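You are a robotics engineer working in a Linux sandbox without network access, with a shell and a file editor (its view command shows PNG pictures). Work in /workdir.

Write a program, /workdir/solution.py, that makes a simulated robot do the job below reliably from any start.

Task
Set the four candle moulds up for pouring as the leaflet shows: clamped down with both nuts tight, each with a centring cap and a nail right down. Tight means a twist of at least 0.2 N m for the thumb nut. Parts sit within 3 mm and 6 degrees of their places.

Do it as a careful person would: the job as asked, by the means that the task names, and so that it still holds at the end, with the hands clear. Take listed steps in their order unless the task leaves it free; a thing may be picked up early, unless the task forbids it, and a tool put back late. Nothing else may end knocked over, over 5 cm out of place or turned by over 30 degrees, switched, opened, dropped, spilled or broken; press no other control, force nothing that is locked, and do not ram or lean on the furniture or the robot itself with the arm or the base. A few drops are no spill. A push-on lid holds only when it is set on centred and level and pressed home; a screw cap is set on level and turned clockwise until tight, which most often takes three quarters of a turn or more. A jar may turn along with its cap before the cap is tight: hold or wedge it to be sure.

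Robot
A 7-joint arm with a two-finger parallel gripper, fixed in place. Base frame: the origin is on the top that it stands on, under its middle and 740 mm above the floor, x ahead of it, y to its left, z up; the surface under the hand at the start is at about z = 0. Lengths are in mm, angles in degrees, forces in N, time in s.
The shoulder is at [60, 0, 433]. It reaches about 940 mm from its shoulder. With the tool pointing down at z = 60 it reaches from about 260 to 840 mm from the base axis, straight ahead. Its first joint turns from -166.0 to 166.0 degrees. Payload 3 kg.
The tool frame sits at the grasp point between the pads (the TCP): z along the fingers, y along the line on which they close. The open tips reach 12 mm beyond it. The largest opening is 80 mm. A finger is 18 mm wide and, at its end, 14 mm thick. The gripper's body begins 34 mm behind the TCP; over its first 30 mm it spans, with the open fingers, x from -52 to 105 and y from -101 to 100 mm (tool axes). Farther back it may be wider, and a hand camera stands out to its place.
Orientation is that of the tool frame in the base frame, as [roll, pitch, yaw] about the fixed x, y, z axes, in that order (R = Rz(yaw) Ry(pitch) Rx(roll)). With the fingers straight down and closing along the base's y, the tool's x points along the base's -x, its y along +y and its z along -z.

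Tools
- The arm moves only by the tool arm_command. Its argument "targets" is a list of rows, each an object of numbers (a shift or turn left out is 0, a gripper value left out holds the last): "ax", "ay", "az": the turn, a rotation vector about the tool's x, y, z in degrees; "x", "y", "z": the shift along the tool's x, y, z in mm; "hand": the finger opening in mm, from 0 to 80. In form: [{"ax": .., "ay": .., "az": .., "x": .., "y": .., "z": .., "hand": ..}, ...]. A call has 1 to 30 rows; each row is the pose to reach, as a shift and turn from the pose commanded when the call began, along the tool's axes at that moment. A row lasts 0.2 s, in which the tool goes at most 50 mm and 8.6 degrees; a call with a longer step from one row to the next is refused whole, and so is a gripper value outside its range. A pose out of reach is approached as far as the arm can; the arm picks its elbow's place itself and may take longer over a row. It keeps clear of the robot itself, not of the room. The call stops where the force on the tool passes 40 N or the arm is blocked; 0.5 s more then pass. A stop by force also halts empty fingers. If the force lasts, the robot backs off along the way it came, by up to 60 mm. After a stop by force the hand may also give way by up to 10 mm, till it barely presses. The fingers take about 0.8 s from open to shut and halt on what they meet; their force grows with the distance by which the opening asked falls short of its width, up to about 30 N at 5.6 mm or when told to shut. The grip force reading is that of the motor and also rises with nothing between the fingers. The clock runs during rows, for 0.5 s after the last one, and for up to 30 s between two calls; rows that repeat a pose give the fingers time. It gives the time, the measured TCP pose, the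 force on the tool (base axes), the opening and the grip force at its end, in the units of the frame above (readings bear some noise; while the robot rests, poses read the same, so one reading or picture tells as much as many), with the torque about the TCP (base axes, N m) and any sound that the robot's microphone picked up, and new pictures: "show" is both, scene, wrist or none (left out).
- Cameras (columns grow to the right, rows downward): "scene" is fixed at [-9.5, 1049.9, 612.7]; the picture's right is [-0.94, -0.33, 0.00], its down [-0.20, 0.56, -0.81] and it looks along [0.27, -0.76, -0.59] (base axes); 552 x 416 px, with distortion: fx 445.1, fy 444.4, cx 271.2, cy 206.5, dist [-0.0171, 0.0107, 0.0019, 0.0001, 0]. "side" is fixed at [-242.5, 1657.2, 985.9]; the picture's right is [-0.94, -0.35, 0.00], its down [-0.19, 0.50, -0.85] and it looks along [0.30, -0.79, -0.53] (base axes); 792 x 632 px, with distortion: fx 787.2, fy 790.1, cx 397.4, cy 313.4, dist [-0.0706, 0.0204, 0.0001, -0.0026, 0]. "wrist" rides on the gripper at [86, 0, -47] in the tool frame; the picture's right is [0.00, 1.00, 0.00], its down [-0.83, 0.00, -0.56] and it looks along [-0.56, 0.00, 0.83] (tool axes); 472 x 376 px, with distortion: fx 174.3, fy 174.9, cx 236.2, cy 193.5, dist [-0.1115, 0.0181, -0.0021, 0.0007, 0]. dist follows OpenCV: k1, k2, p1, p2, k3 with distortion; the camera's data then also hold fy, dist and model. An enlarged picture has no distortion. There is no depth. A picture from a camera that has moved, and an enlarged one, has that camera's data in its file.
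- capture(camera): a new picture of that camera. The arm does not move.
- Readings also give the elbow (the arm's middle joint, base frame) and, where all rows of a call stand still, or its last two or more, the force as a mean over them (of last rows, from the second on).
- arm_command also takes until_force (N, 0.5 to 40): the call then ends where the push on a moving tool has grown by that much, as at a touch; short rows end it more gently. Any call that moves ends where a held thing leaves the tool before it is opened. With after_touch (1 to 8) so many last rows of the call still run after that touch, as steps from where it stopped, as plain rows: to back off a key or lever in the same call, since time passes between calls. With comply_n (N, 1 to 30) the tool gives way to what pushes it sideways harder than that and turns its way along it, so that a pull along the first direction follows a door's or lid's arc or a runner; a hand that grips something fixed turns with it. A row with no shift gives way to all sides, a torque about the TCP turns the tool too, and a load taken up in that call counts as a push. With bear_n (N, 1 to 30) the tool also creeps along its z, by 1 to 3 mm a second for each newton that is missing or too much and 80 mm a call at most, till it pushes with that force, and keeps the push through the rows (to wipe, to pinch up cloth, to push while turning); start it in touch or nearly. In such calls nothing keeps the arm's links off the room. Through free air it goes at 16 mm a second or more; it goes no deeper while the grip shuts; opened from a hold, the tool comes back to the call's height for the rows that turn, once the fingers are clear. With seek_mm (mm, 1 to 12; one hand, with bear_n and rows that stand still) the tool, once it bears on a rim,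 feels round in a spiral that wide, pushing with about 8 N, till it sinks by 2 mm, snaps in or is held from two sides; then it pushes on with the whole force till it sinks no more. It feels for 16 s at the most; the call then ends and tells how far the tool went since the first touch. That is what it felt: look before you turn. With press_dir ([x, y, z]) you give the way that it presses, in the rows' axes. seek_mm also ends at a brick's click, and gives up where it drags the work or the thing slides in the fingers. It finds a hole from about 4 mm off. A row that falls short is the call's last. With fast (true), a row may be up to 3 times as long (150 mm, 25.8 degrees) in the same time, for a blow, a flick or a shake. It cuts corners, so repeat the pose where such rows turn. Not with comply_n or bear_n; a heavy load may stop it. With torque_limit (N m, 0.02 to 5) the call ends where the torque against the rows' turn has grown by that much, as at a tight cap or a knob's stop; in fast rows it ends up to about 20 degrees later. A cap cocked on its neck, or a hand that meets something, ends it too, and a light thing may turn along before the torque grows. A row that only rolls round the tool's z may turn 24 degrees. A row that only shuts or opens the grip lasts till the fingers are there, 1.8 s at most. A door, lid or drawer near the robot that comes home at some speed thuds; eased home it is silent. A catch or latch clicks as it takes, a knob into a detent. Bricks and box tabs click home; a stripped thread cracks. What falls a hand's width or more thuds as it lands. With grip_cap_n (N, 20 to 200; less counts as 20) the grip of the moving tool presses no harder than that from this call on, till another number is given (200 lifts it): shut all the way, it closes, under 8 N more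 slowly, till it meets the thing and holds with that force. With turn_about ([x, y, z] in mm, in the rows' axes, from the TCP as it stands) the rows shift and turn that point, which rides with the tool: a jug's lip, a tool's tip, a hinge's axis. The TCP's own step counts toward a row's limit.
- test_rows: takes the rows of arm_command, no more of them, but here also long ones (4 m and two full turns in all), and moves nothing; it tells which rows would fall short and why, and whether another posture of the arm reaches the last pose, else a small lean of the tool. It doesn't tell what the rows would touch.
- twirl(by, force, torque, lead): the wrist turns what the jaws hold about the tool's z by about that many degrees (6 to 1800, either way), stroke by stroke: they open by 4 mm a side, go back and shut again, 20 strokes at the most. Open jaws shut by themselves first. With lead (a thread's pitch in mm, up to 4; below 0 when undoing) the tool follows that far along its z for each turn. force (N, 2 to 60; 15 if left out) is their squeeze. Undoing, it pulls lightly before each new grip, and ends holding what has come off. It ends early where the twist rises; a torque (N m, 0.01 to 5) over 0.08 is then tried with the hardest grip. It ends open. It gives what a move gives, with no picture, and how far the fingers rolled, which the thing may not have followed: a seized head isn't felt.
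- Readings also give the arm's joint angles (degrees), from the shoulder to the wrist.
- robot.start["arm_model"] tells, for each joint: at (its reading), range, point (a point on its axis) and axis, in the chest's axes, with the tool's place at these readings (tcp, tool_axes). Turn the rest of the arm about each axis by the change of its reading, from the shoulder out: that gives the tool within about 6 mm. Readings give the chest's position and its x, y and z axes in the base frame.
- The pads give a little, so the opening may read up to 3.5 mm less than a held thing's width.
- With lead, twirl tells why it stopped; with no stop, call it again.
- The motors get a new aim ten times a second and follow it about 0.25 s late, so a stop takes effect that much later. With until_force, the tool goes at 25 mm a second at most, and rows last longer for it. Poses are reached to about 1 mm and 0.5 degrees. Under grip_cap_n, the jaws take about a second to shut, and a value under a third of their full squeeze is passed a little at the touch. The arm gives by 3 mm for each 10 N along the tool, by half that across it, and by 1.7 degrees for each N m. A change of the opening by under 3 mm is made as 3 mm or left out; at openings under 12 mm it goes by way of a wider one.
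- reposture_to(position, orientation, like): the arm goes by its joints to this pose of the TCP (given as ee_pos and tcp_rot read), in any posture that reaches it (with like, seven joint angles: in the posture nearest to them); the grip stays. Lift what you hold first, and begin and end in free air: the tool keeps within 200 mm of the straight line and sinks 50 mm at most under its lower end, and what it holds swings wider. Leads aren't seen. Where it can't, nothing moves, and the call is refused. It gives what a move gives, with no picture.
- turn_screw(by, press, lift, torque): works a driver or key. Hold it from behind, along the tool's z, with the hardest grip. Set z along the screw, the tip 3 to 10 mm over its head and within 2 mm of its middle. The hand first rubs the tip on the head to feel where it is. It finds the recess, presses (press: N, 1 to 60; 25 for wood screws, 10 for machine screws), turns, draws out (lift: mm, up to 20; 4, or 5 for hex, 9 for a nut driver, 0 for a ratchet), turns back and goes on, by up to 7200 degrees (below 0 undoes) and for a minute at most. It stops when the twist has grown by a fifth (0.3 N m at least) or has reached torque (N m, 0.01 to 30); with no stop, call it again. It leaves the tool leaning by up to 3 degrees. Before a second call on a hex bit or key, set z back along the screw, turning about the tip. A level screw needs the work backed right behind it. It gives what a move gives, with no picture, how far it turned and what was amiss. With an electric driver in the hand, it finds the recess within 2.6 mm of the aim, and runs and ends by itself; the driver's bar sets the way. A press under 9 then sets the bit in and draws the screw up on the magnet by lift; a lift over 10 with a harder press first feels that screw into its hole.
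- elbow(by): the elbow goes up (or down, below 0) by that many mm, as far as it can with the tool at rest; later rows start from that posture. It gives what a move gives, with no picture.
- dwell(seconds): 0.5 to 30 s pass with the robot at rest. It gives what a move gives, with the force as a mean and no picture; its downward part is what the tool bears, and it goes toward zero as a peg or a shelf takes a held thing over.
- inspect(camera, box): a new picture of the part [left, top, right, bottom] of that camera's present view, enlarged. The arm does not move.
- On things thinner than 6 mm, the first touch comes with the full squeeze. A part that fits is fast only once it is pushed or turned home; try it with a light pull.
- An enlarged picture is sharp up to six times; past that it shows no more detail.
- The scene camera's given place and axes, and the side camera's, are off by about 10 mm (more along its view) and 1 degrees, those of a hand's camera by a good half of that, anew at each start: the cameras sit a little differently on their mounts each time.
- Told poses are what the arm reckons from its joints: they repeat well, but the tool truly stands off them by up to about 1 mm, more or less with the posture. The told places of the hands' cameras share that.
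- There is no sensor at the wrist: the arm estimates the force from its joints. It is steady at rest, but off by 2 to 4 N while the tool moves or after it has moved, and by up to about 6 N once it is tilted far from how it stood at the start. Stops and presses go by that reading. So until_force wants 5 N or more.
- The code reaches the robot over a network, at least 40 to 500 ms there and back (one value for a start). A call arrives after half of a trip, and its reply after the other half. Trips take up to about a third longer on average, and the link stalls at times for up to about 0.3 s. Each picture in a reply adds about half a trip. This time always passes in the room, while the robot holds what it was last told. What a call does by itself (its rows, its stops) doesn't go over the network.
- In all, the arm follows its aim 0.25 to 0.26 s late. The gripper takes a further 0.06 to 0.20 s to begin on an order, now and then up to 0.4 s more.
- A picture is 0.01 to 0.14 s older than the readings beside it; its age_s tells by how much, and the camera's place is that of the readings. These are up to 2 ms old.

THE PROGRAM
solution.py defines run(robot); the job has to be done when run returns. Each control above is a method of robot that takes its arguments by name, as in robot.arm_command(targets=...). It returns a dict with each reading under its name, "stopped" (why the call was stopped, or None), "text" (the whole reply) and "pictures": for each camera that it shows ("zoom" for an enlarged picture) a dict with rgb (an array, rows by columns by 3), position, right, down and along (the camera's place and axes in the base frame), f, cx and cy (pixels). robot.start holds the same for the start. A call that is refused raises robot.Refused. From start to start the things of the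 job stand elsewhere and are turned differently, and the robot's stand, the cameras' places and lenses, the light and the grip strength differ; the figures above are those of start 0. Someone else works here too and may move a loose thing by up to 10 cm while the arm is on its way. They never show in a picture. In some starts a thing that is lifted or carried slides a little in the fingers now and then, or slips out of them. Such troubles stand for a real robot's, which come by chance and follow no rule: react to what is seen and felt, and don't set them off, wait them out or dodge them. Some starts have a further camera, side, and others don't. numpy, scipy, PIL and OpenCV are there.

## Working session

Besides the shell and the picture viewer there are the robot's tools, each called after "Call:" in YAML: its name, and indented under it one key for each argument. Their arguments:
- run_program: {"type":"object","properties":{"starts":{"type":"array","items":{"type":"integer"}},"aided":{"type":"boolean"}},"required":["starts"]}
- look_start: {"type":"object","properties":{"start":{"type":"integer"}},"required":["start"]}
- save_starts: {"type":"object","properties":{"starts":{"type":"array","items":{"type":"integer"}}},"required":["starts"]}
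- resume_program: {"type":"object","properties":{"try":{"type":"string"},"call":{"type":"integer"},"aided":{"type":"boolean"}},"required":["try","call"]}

Start 0 reads:
time_s: 0.0
ee_pos: [507.4, 236.6, 343.1]
tcp_rot: [-180.0, 0.0, 180.0]
ft_force: [0.0, 0.0, 0.0]
torque: [0.0, 0.0, 0.0]
width: 80.0
grasp_force: 0.1
joint angles: [26.8, -0.5, 1.1, 133.1, 0.0, 47.4, 27.8]
elbow: [131.0, 36.9, 750.0]
chest position: [-0.2, -0.0, 432.8]
chest axes: [[1.0, 0.0, 0.0], [0.0, 1.0, 0.0], [0.0, 0.0, 1.0]]
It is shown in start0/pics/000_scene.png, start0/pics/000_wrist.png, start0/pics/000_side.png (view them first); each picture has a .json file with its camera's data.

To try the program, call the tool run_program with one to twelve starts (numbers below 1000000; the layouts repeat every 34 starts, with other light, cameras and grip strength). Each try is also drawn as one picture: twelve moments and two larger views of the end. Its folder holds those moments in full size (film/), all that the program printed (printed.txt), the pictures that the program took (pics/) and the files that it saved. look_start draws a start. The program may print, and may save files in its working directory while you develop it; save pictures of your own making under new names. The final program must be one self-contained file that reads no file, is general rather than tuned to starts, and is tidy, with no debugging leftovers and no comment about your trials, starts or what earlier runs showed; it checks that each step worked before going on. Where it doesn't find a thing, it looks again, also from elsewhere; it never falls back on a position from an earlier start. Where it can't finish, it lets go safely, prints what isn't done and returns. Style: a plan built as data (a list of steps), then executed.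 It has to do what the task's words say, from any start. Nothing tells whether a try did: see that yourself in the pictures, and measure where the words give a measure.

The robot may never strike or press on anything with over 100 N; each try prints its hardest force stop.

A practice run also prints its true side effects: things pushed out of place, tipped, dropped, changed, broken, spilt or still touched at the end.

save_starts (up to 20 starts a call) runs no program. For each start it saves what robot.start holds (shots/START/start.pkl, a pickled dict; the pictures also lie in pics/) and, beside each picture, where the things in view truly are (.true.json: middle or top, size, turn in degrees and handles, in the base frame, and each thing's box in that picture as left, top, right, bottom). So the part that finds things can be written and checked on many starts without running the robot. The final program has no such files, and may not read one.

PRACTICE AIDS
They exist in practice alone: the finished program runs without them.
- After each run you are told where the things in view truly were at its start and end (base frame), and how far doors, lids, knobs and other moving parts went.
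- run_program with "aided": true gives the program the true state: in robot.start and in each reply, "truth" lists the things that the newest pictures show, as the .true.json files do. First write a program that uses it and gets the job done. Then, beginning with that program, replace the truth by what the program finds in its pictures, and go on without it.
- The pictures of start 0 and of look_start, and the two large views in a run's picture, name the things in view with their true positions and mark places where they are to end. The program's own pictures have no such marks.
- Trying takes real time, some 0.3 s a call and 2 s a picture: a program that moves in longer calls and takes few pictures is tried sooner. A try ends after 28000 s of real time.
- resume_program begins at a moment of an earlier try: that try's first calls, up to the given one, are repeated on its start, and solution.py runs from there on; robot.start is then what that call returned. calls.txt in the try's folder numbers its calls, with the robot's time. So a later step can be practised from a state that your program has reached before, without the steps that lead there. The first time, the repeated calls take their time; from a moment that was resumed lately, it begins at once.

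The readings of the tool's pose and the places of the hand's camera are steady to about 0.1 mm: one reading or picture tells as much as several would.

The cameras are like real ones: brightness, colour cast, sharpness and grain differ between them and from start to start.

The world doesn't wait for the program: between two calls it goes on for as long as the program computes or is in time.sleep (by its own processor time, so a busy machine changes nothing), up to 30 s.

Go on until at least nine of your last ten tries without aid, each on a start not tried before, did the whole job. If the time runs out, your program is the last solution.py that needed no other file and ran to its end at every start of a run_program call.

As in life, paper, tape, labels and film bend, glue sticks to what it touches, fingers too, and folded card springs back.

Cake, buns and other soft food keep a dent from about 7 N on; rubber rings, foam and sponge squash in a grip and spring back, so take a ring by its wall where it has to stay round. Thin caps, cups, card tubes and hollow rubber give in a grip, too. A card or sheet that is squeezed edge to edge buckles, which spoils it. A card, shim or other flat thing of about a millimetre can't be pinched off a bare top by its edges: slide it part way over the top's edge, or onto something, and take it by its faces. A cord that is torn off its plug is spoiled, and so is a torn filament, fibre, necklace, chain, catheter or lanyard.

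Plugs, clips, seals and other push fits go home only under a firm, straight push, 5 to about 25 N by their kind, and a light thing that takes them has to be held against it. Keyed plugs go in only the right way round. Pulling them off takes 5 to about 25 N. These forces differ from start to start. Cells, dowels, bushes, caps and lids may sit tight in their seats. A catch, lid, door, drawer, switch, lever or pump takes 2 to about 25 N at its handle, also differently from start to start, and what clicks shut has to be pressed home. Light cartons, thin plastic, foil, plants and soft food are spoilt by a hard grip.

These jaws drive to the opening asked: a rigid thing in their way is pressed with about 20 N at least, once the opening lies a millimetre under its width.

```bash
cd /workdir && ls -laR . | head -50 && cat start0/pics/*.json && nproc && python3 -c "import cv2, scipy, numpy; print(cv2.__version__, scipy.__version__, numpy.__version__)"
```

```text
.:
total 16
drwxr-xr-x  4 agent agent 4096 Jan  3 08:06 .
drwxr-xr-x 22 root  root  4096 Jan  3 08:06 ..
drwxr-xr-x  2 agent agent 4096 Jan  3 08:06 pics
drwxr-xr-x  3 agent agent 4096 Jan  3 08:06 start0

./pics:
total 8
drwxr-xr-x 2 agent agent 4096 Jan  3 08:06 .
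drwxr-xr-x 4 agent agent 4096 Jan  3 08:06 ..

./start0:
total 12
drwxr-xr-x 3 agent agent 4096 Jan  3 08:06 .
drwxr-xr-x 4 agent agent 4096 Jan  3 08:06 ..
drwxr-xr-x 2 agent agent 4096 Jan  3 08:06 pics

./start0/pics:
total 1288
drwxr-xr-x 2 agent agent   4096 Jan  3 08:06 .
drwxr-xr-x 3 agent agent   4096 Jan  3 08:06 ..
-rw-r--r-- 1 agent agent    272 Jan  1  1970 000_scene.json
-rw-r--r-- 1 agent agent 309589 Jan  1  1970 000_scene.png
-rw-r--r-- 1 agent agent    276 Jan  1  1970 000_side.json
-rw-r--r-- 1 agent agent 758928 Jan  1  1970 000_side.png
-rw-r--r-- 1 agent agent    269 Jan  1  1970 000_wrist.json
-rw-r--r-- 1 agent agent 223286 Jan  1  1970 000_wrist.png
{"position": [-9.5, 1049.9, 612.7], "right": [-0.9436, -0.331, 0.0], "down": [-0.1955, 0.5573, -0.807], "along": [0.2671, -0.7615, -0.5906], "f": 445.1, "cx": 271.2, "cy": 206.5, "fy": 444.4, "dist": [-0.0171, 0.0107, 0.0019, 0.0001, 0], "model": "radial", "age_s": 0.107}{"position": [-242.5, 1657.2, 985.9], "right": [-0.9354, -0.3535, 0.0], "down": [-0.189, 0.5001, -0.8451], "along": [0.2987, -0.7905, -0.5346], "f": 787.2, "cx": 397.4, "cy": 313.4, "fy": 790.1, "dist": [-0.0706, 0.0204, 0.0001, -0.0026, 0], "model": "radial", "age_s": 0.105}{"position": [421.9, 236.8, 391.1], "right": [0.0007, 1.0, 0.0008], "down": [0.8267, -0.001, 0.5627], "along": [0.5627, 0.0003, -0.8267], "f": 174.3, "cx": 236.2, "cy": 193.5, "fy": 174.9, "dist": [-0.1115, 0.0181, -0.0021, 0.0007, 0], "model": "radial", "age_s": 0.02}2
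4.12.0 1.16.1 2.3.5
```

View /workdir/start0/pics/000_scene.png

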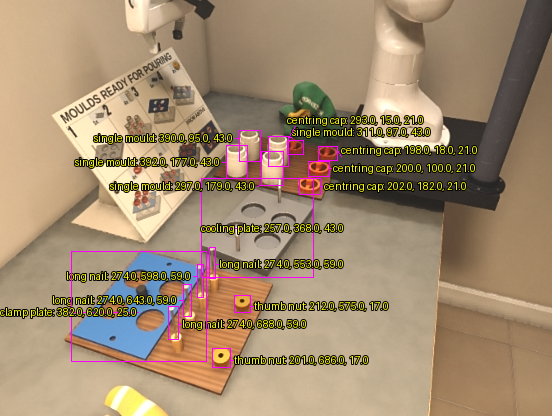

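View /workdir/start0/pics/000_wrist.png

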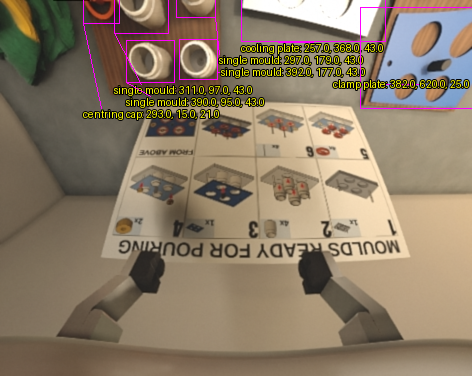

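View /workdir/start0/pics/000_side.png

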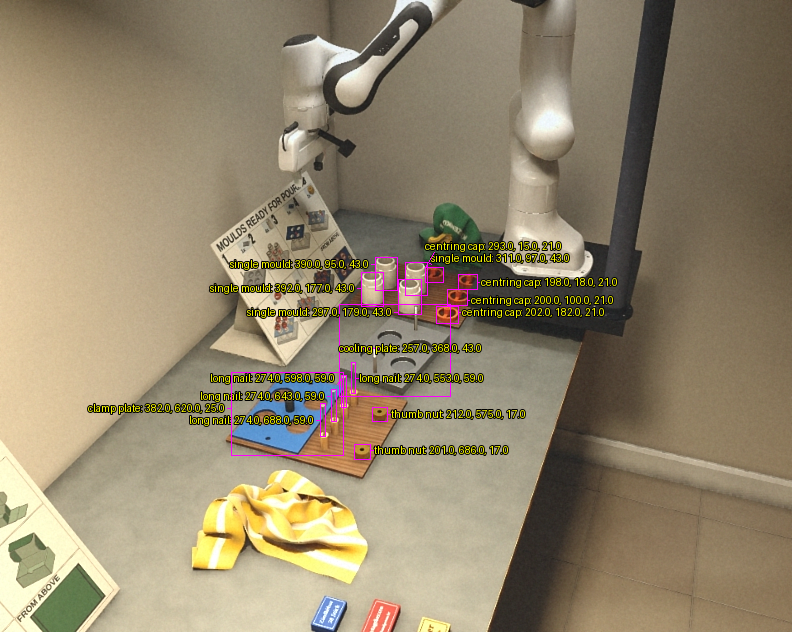

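Call:
save_starts:
  starts: [0,1,2,3,4,5,6,7,8,9,10,11,12,13,14,15,16,17,18,19]

```text
shots/0: start.pkl, pics/000_scene.true.json, pics/000_wrist.true.json, pics/000_side.true.json
shots/1: start.pkl, pics/000_scene.true.json, pics/000_wrist.true.json, pics/000_side.true.json
shots/2: start.pkl, pics/000_scene.true.json, pics/000_wrist.true.json, pics/000_side.true.json
shots/3: start.pkl, pics/000_scene.true.json, pics/000_wrist.true.json, pics/000_side.true.json
shots/4: start.pkl, pics/000_scene.true.json, pics/000_wrist.true.json, pics/000_side.true.json
shots/5: start.pkl, pics/000_scene.true.json, pics/000_wrist.true.json, pics/000_side.true.json
shots/6: start.pkl, pics/000_scene.true.json, pics/000_wrist.true.json, pics/000_side.true.json
shots/7: start.pkl, pics/000_scene.true.json, pics/000_wrist.true.json, pics/000_side.true.json
shots/8: start.pkl, pics/000_scene.true.json, pics/000_wrist.true.json, pics/000_side.true.json
shots/9: start.pkl, pics/000_scene.true.json, pics/000_wrist.true.json, pics/000_side.true.json
shots/10: start.pkl, pics/000_scene.true.json, pics/000_wrist.true.json, pics/000_side.true.json
shots/11: start.pkl, pics/000_scene.true.json, pics/000_wrist.true.json, pics/000_side.true.json
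shots/12: start.pkl, pics/000_scene.true.json, pics/000_wrist.true.json, pics/000_side.true.json
shots/13: start.pkl, pics/000_scene.true.json, pics/000_wrist.true.json, pics/000_side.true.json
shots/14: start.pkl, pics/000_scene.true.json, pics/000_wrist.true.json, pics/000_side.true.json
shots/15: start.pkl, pics/000_scene.true.json, pics/000_wrist.true.json, pics/000_side.true.json
shots/16: start.pkl, pics/000_scene.true.json, pics/000_wrist.true.json, pics/000_side.true.json
shots/17: start.pkl, pics/000_scene.true.json, pics/000_wrist.true.json, pics/000_side.true.json
shots/18: start.pkl, pics/000_scene.true.json, pics/000_wrist.true.json, pics/000_side.true.json
shots/19: start.pkl, pics/000_scene.true.json, pics/000_wrist.true.json, pics/000_side.true.json
```

Call:
save_starts:
  starts: [20,21,22,23,24,25,26,27,28,29,30,31,32,33]

```text
shots/20: start.pkl, pics/000_scene.true.json, pics/000_wrist.true.json, pics/000_side.true.json
shots/21: start.pkl, pics/000_scene.true.json, pics/000_wrist.true.json, pics/000_side.true.json
shots/22: start.pkl, pics/000_scene.true.json, pics/000_wrist.true.json, pics/000_side.true.json
shots/23: start.pkl, pics/000_scene.true.json, pics/000_wrist.true.json, pics/000_side.true.json
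shots/24: start.pkl, pics/000_scene.true.json, pics/000_wrist.true.json, pics/000_side.true.json
shots/25: start.pkl, pics/000_scene.true.json, pics/000_wrist.true.json, pics/000_side.true.json
shots/26: start.pkl, pics/000_scene.true.json, pics/000_wrist.true.json, pics/000_side.true.json
shots/27: start.pkl, pics/000_scene.true.json, pics/000_wrist.true.json, pics/000_side.true.json
shots/28: start.pkl, pics/000_scene.true.json, pics/000_wrist.true.json, pics/000_side.true.json
shots/29: start.pkl, pics/000_scene.true.json, pics/000_wrist.true.json, pics/000_side.true.json
shots/30: start.pkl, pics/000_scene.true.json, pics/000_wrist.true.json, pics/000_side.true.json
shots/31: start.pkl, pics/000_scene.true.json, pics/000_wrist.true.json, pics/000_side.true.json
shots/32: start.pkl, pics/000_scene.true.json, pics/000_wrist.true.json, pics/000_side.true.json
shots/33: start.pkl, pics/000_scene.true.json, pics/000_wrist.true.json, pics/000_side.true.json
```

```bash
cd /workdir && ls shots/0 shots/0/pics && cat shots/0/pics/000_scene.true.json && python3 -c "
import pickle
d=pickle.load(open('shots/0/start.pkl','rb'))
for k,v in d.items():
    if k=='pictures':
        for c,p in v.items(): print(c,{a:(b if a!='rgb' else b.shape) for a,b in p.items()})
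    else: print(k,v)
"
```

```text
shots/0:
pics
start.pkl

shots/0/pics:
000_scene.json
000_scene.png
000_scene.true.json
000_side.json
000_side.png
000_side.true.json
000_wrist.json
000_wrist.png
000_wrist.true.json
{"time_s": 0.0, "things": [{"name": "cooling plate", "centre": [257.0, 368.0, 43.0], "size": [220.0, 150.0, 86.0], "yaw": -98.0, "tilt": 0, "foot_top_z": [0.0, 86.0], "box": [201, 178, 313, 277]}, {"name": "single mould", "centre": [297.0, 179.0, 43.0], "size": [52.0, 52.0, 68.0], "yaw": -91.0, "tilt": 0, "foot_top_z": [9.0, 77.0], "box": [261, 151, 283, 185]}, {"name": "centring cap", "centre": [202.0, 182.0, 21.0], "size": [52.0, 52.0, 23.0], "yaw": -91.0, "tilt": 0, "foot_top_z": [9.0, 32.0], "box": [299, 178, 320, 194]}, {"name": "long nail", "centre": [274.0, 688.0, 59.0], "size": [9.0, 8.0, 100.0], "yaw": -90.0, "tilt": 1, "foot_top_z": [9.0, 109.0], "box": [168, 306, 178, 339]}, {"name": "single mould", "centre": [311.0, 97.0, 43.0], "size": [52.0, 52.0, 68.0], "yaw": -7.0, "tilt": 0, "foot_top_z": [9.0, 77.0], "box": [268, 136, 288, 166]}, {"name": "centring cap", "centre": [200.0, 100.0, 21.0], "size": [52.0, 52.0, 23.0], "yaw": -91.0, "tilt": 0, "foot_top_z": [9.0, 32.0], "box": [308, 161, 329, 176]}, {"name": "long nail", "centre": [274.0, 643.0, 59.0], "size": [9.0, 8.0, 100.0], "yaw": -90.0, "tilt": 1, "foot_top_z": [9.0, 109.0], "box": [183, 284, 191, 316]}, {"name": "single mould", "centre": [392.0, 177.0, 43.0], "size": [52.0, 52.0, 68.0], "yaw": -91.0, "tilt": 0, "foot_top_z": [9.0, 77.0], "box": [226, 145, 247, 178]}, {"name": "centring cap", "centre": [198.0, 18.0, 21.0], "size": [52.0, 52.0, 23.0], "yaw": -91.0, "tilt": 0, "foot_top_z": [9.0, 32.0], "box": [318, 146, 337, 160]}, {"name": "long nail", "centre": [274.0, 598.0, 59.0], "size":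 [9.0, 8.0, 100.0], "yaw": -90.0, "tilt": 1, "foot_top_z": [9.0, 109.0], "box": [197, 264, 203, 297]}, {"name": "single mould", "centre": [390.0, 95.0, 43.0], "size": [52.0, 52.0, 68.0], "yaw": -91.0, "tilt": 0, "foot_top_z": [9.0, 77.0], "box": [239, 130, 260, 161]}, {"name": "centring cap", "centre": [293.0, 15.0, 21.0], "size": [52.0, 52.0, 23.0], "yaw": -91.0, "tilt": 0, "foot_top_z": [9.0, 32.0], "box": [287, 140, 303, 154]}, {"name": "long nail", "centre": [274.0, 553.0, 59.0], "size": [9.0, 8.0, 100.0], "yaw": -90.0, "tilt": 1, "foot_top_z": [9.0, 109.0], "box": [209, 247, 215, 278]}, {"name": "clamp plate", "centre": [382.0, 620.0, 25.0], "size": [210.0, 140.0, 32.0], "yaw": -90.0, "tilt": 0, "foot_top_z": [9.0, 41.0], "box": [71, 251, 206, 361]}, {"name": "thumb nut", "centre": [201.0, 686.0, 17.0], "size": [27.0, 27.0, 16.0], "yaw": -119.0, "tilt": 0, "foot_top_z": [9.0, 25.0], "box": [212, 348, 230, 367]}, {"name": "thumb nut", "centre": [212.0, 575.0, 17.0], "size": [27.0, 27.0, 16.0], "yaw": -90.0, "tilt": 0, "foot_top_z": [9.0, 25.0], "box": [234, 295, 250, 312]}]}stopped None
text time_s: 0.0
ee_pos: [507.4, 236.6, 343.1]
tcp_rot: [-180.0, 0.0, 180.0]
ft_force: [0.0, 0.0, 0.0]
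torque: [0.0, 0.0, 0.0]
width: 80.0
grasp_force: 0.1
joint angles: [26.8, -0.5, 1.1, 133.1, 0.0, 47.4, 27.8]
elbow: [131.0, 36.9, 750.0]
chest position: [-0.2, -0.0, 432.8]
chest axes: [[1.0, 0.0, 0.0], [0.0, 1.0, 0.0], [0.0, 0.0, 1.0]]
time_s 0.0
ee_pos [507.4, 236.6, 343.1]
tcp_rot [-180.0, 0.0, 180.0]
ft_force [0.0, 0.0, 0.0]
torque [0.0, 0.0, 0.0]
width 80.0
grasp_force 0.1
joint angles [26.8, -0.5, 1.1, 133.1, 0.0, 47.4, 27.8]
elbow [131.0, 36.9, 750.0]
chest position [-0.2, -0.0, 432.8]
chest axes [[1.0, 0.0, 0.0], [0.0, 1.0, 0.0], [0.0, 0.0, 1.0]]
scene {'position': array([  -9.5, 1049.9,  612.7]), 'right': array([-0.9436, -0.331 ,  0.    ]), 'down': array([-0.1955,  0.5573, -0.807 ]), 'along': array([ 0.2671, -0.7615, -0.5906]), 'f': 445.1, 'cx': 271.2, 'cy': 206.5, 'fy': 444.4, 'dist': array([-0.0171,  0.0107,  0.0019,  0.0001,  0.    ]), 'model': 'radial', 'age_s': 0.107, 'rgb': (416, 552, 3)}
wrist {'position': array([421.9, 236.8, 391.1]), 'right': array([7.e-04, 1.e+00, 8.e-04]), 'down': array([ 0.8267, -0.001 ,  0.5627]), 'along': array([ 5.627e-01,  3.000e-04, -8.267e-01]), 'f': 174.3, 'cx': 236.2, 'cy': 193.5, 'fy': 174.9, 'dist': array([-0.1115,  0.0181, -0.0021,  0.0007,  0.    ]), 'model': 'radial', 'age_s': 0.02, 'rgb': (376, 472, 3)}
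side {'position': array([-242.5, 1657.2,  985.9]), 'right': array([-0.9354, -0.3535,  0.    ]), 'down': array([-0.189 ,  0.5001, -0.8451]), 'along': array([ 0.2987, -0.7905, -0.5346]), 'f': 787.2, 'cx': 397.4, 'cy': 313.4, 'fy': 790.1, 'dist': array([-0.0706,  0.0204,  0.0001, -0.0026,  0.    ]), 'model': 'radial', 'age_s': 0.105, 'rgb': (632, 792, 3)}
arm_model {'at': [26.79, -0.48, 1.08, 133.14, 0.0, 47.35, 27.83], 'range': [[-164.0, 164.0], [-99.0, 99.0], [-164.0, 164.0], [6.0, 174.0], [-164.0, 164.0], [-33.0, 179.0], [-209.0, 119.0]], 'point': [[60.0, 0.0, 0.0], [60.0, 0.0, 0.0], [57.6, -1.2, 316.0], [130.6, 37.4, 316.7], [429.6, 195.5, 117.2], [429.6, 195.5, 117.2], [507.4, 236.6, 10.1]], 'axis': [[0.0, 0.0, 1.0], [-0.4508, 0.8926, 0.0], [-0.0075, -0.0038, 1.0], [-0.4676, 0.884, -0.0002], [0.6501, 0.3437, -0.6777], [-0.4676, 0.8839, -0.0002], [-0.0001, -0.0003, -1.0]], 'slides': [False, False, False, False, False, False, False], 'tcp': [507.4, 236.6, -89.9], 'tool_axes': [[-1.0, -0.0008, 0.0001], [-0.0008, 1.0, -0.0003], [-0.0001, -0.0003, -1.0]]}
```

```bash
cd /workdir && mkdir -p my && python3 -c "
import cv2,numpy as np
for n,rg in enumerate([range(0,12),range(12,24),range(24,34)]):
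    ims=[cv2.resize(cv2.imread(f'shots/{i}/pics/000_scene.png'),(500,376)) for i in rg]
    while len(ims)<12: ims.append(ims[0]*0)
    cv2.imwrite(f'my/sheet{n}.png',np.vstack([np.hstack(ims[r*4:r*4+4]) for r in range(3)]))
"
```

```text
(no output)
```

View /workdir/my/sheet0.png

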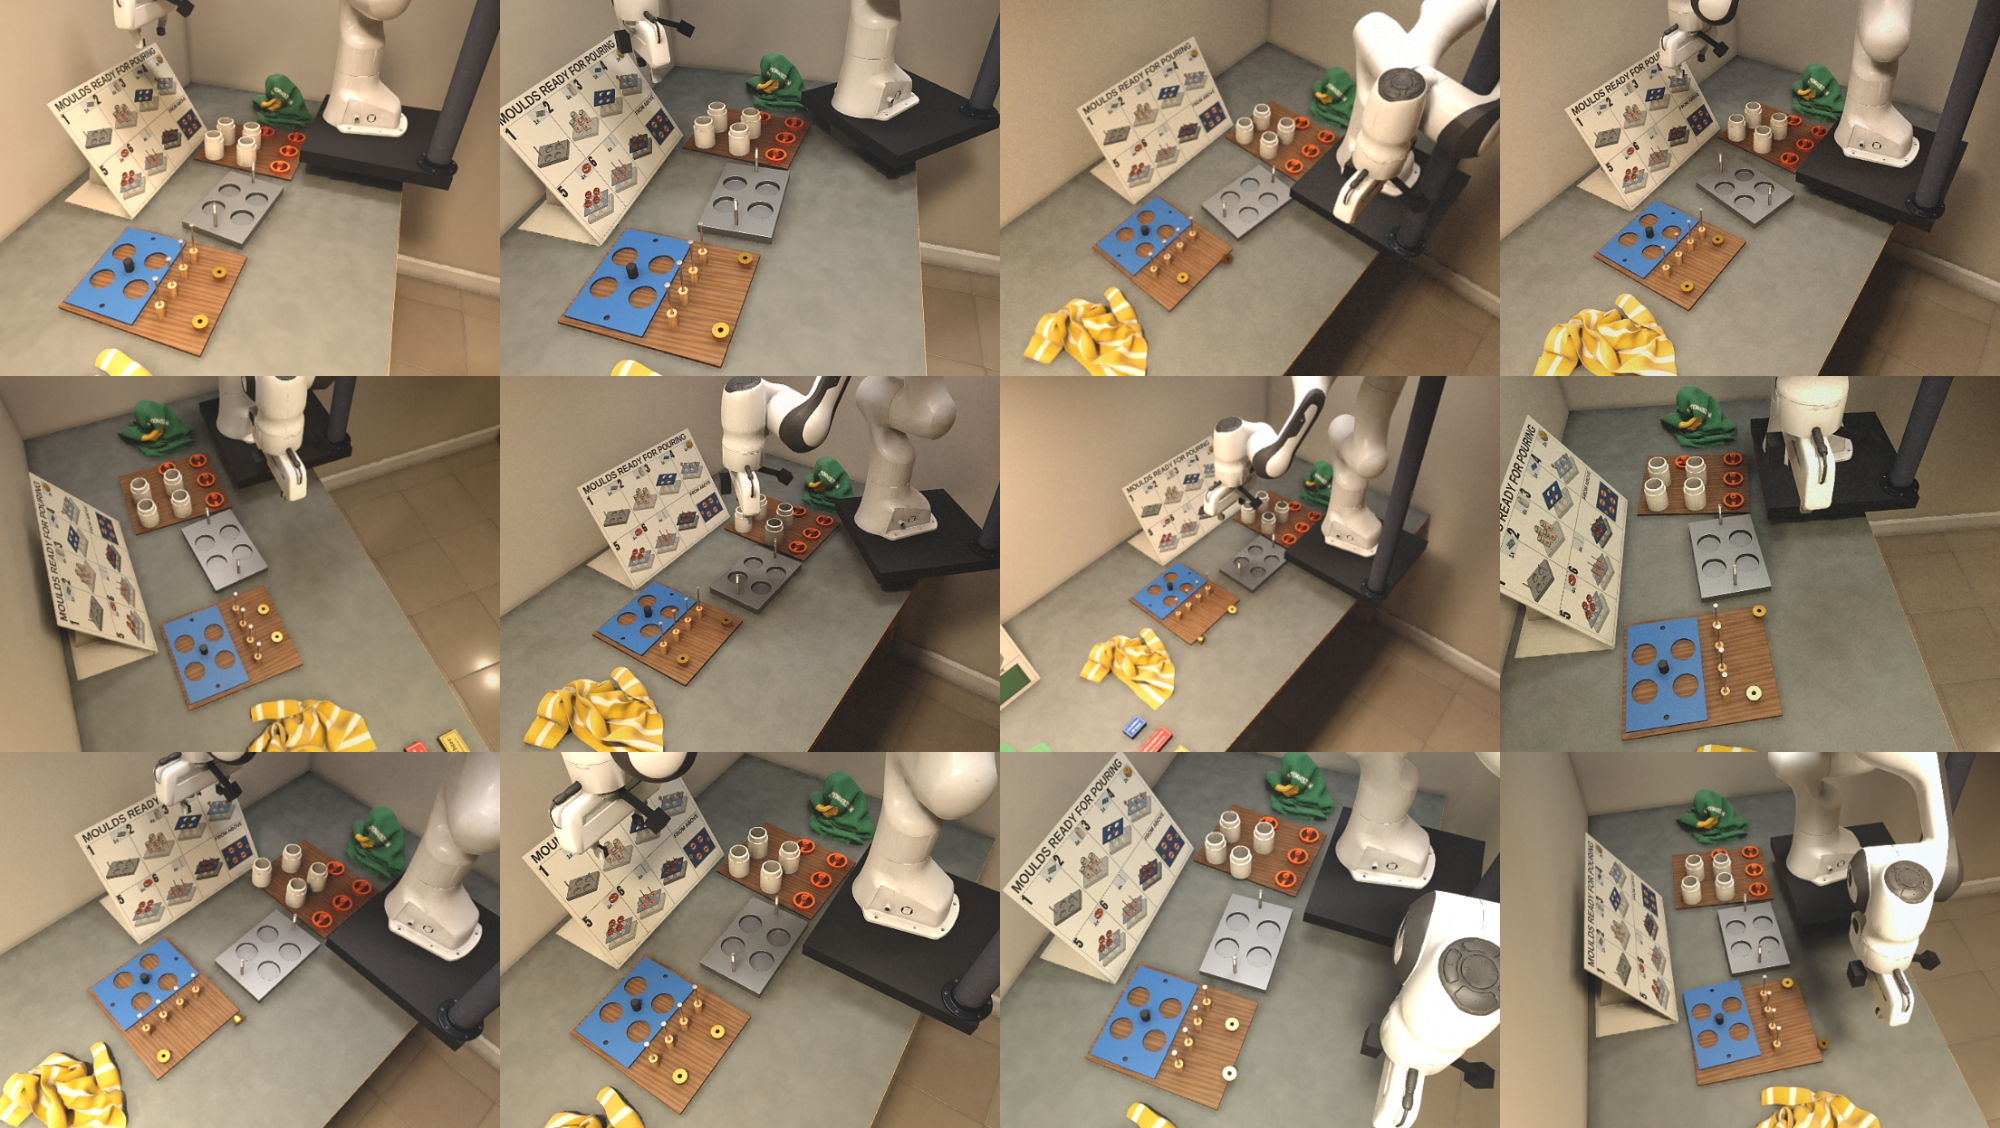

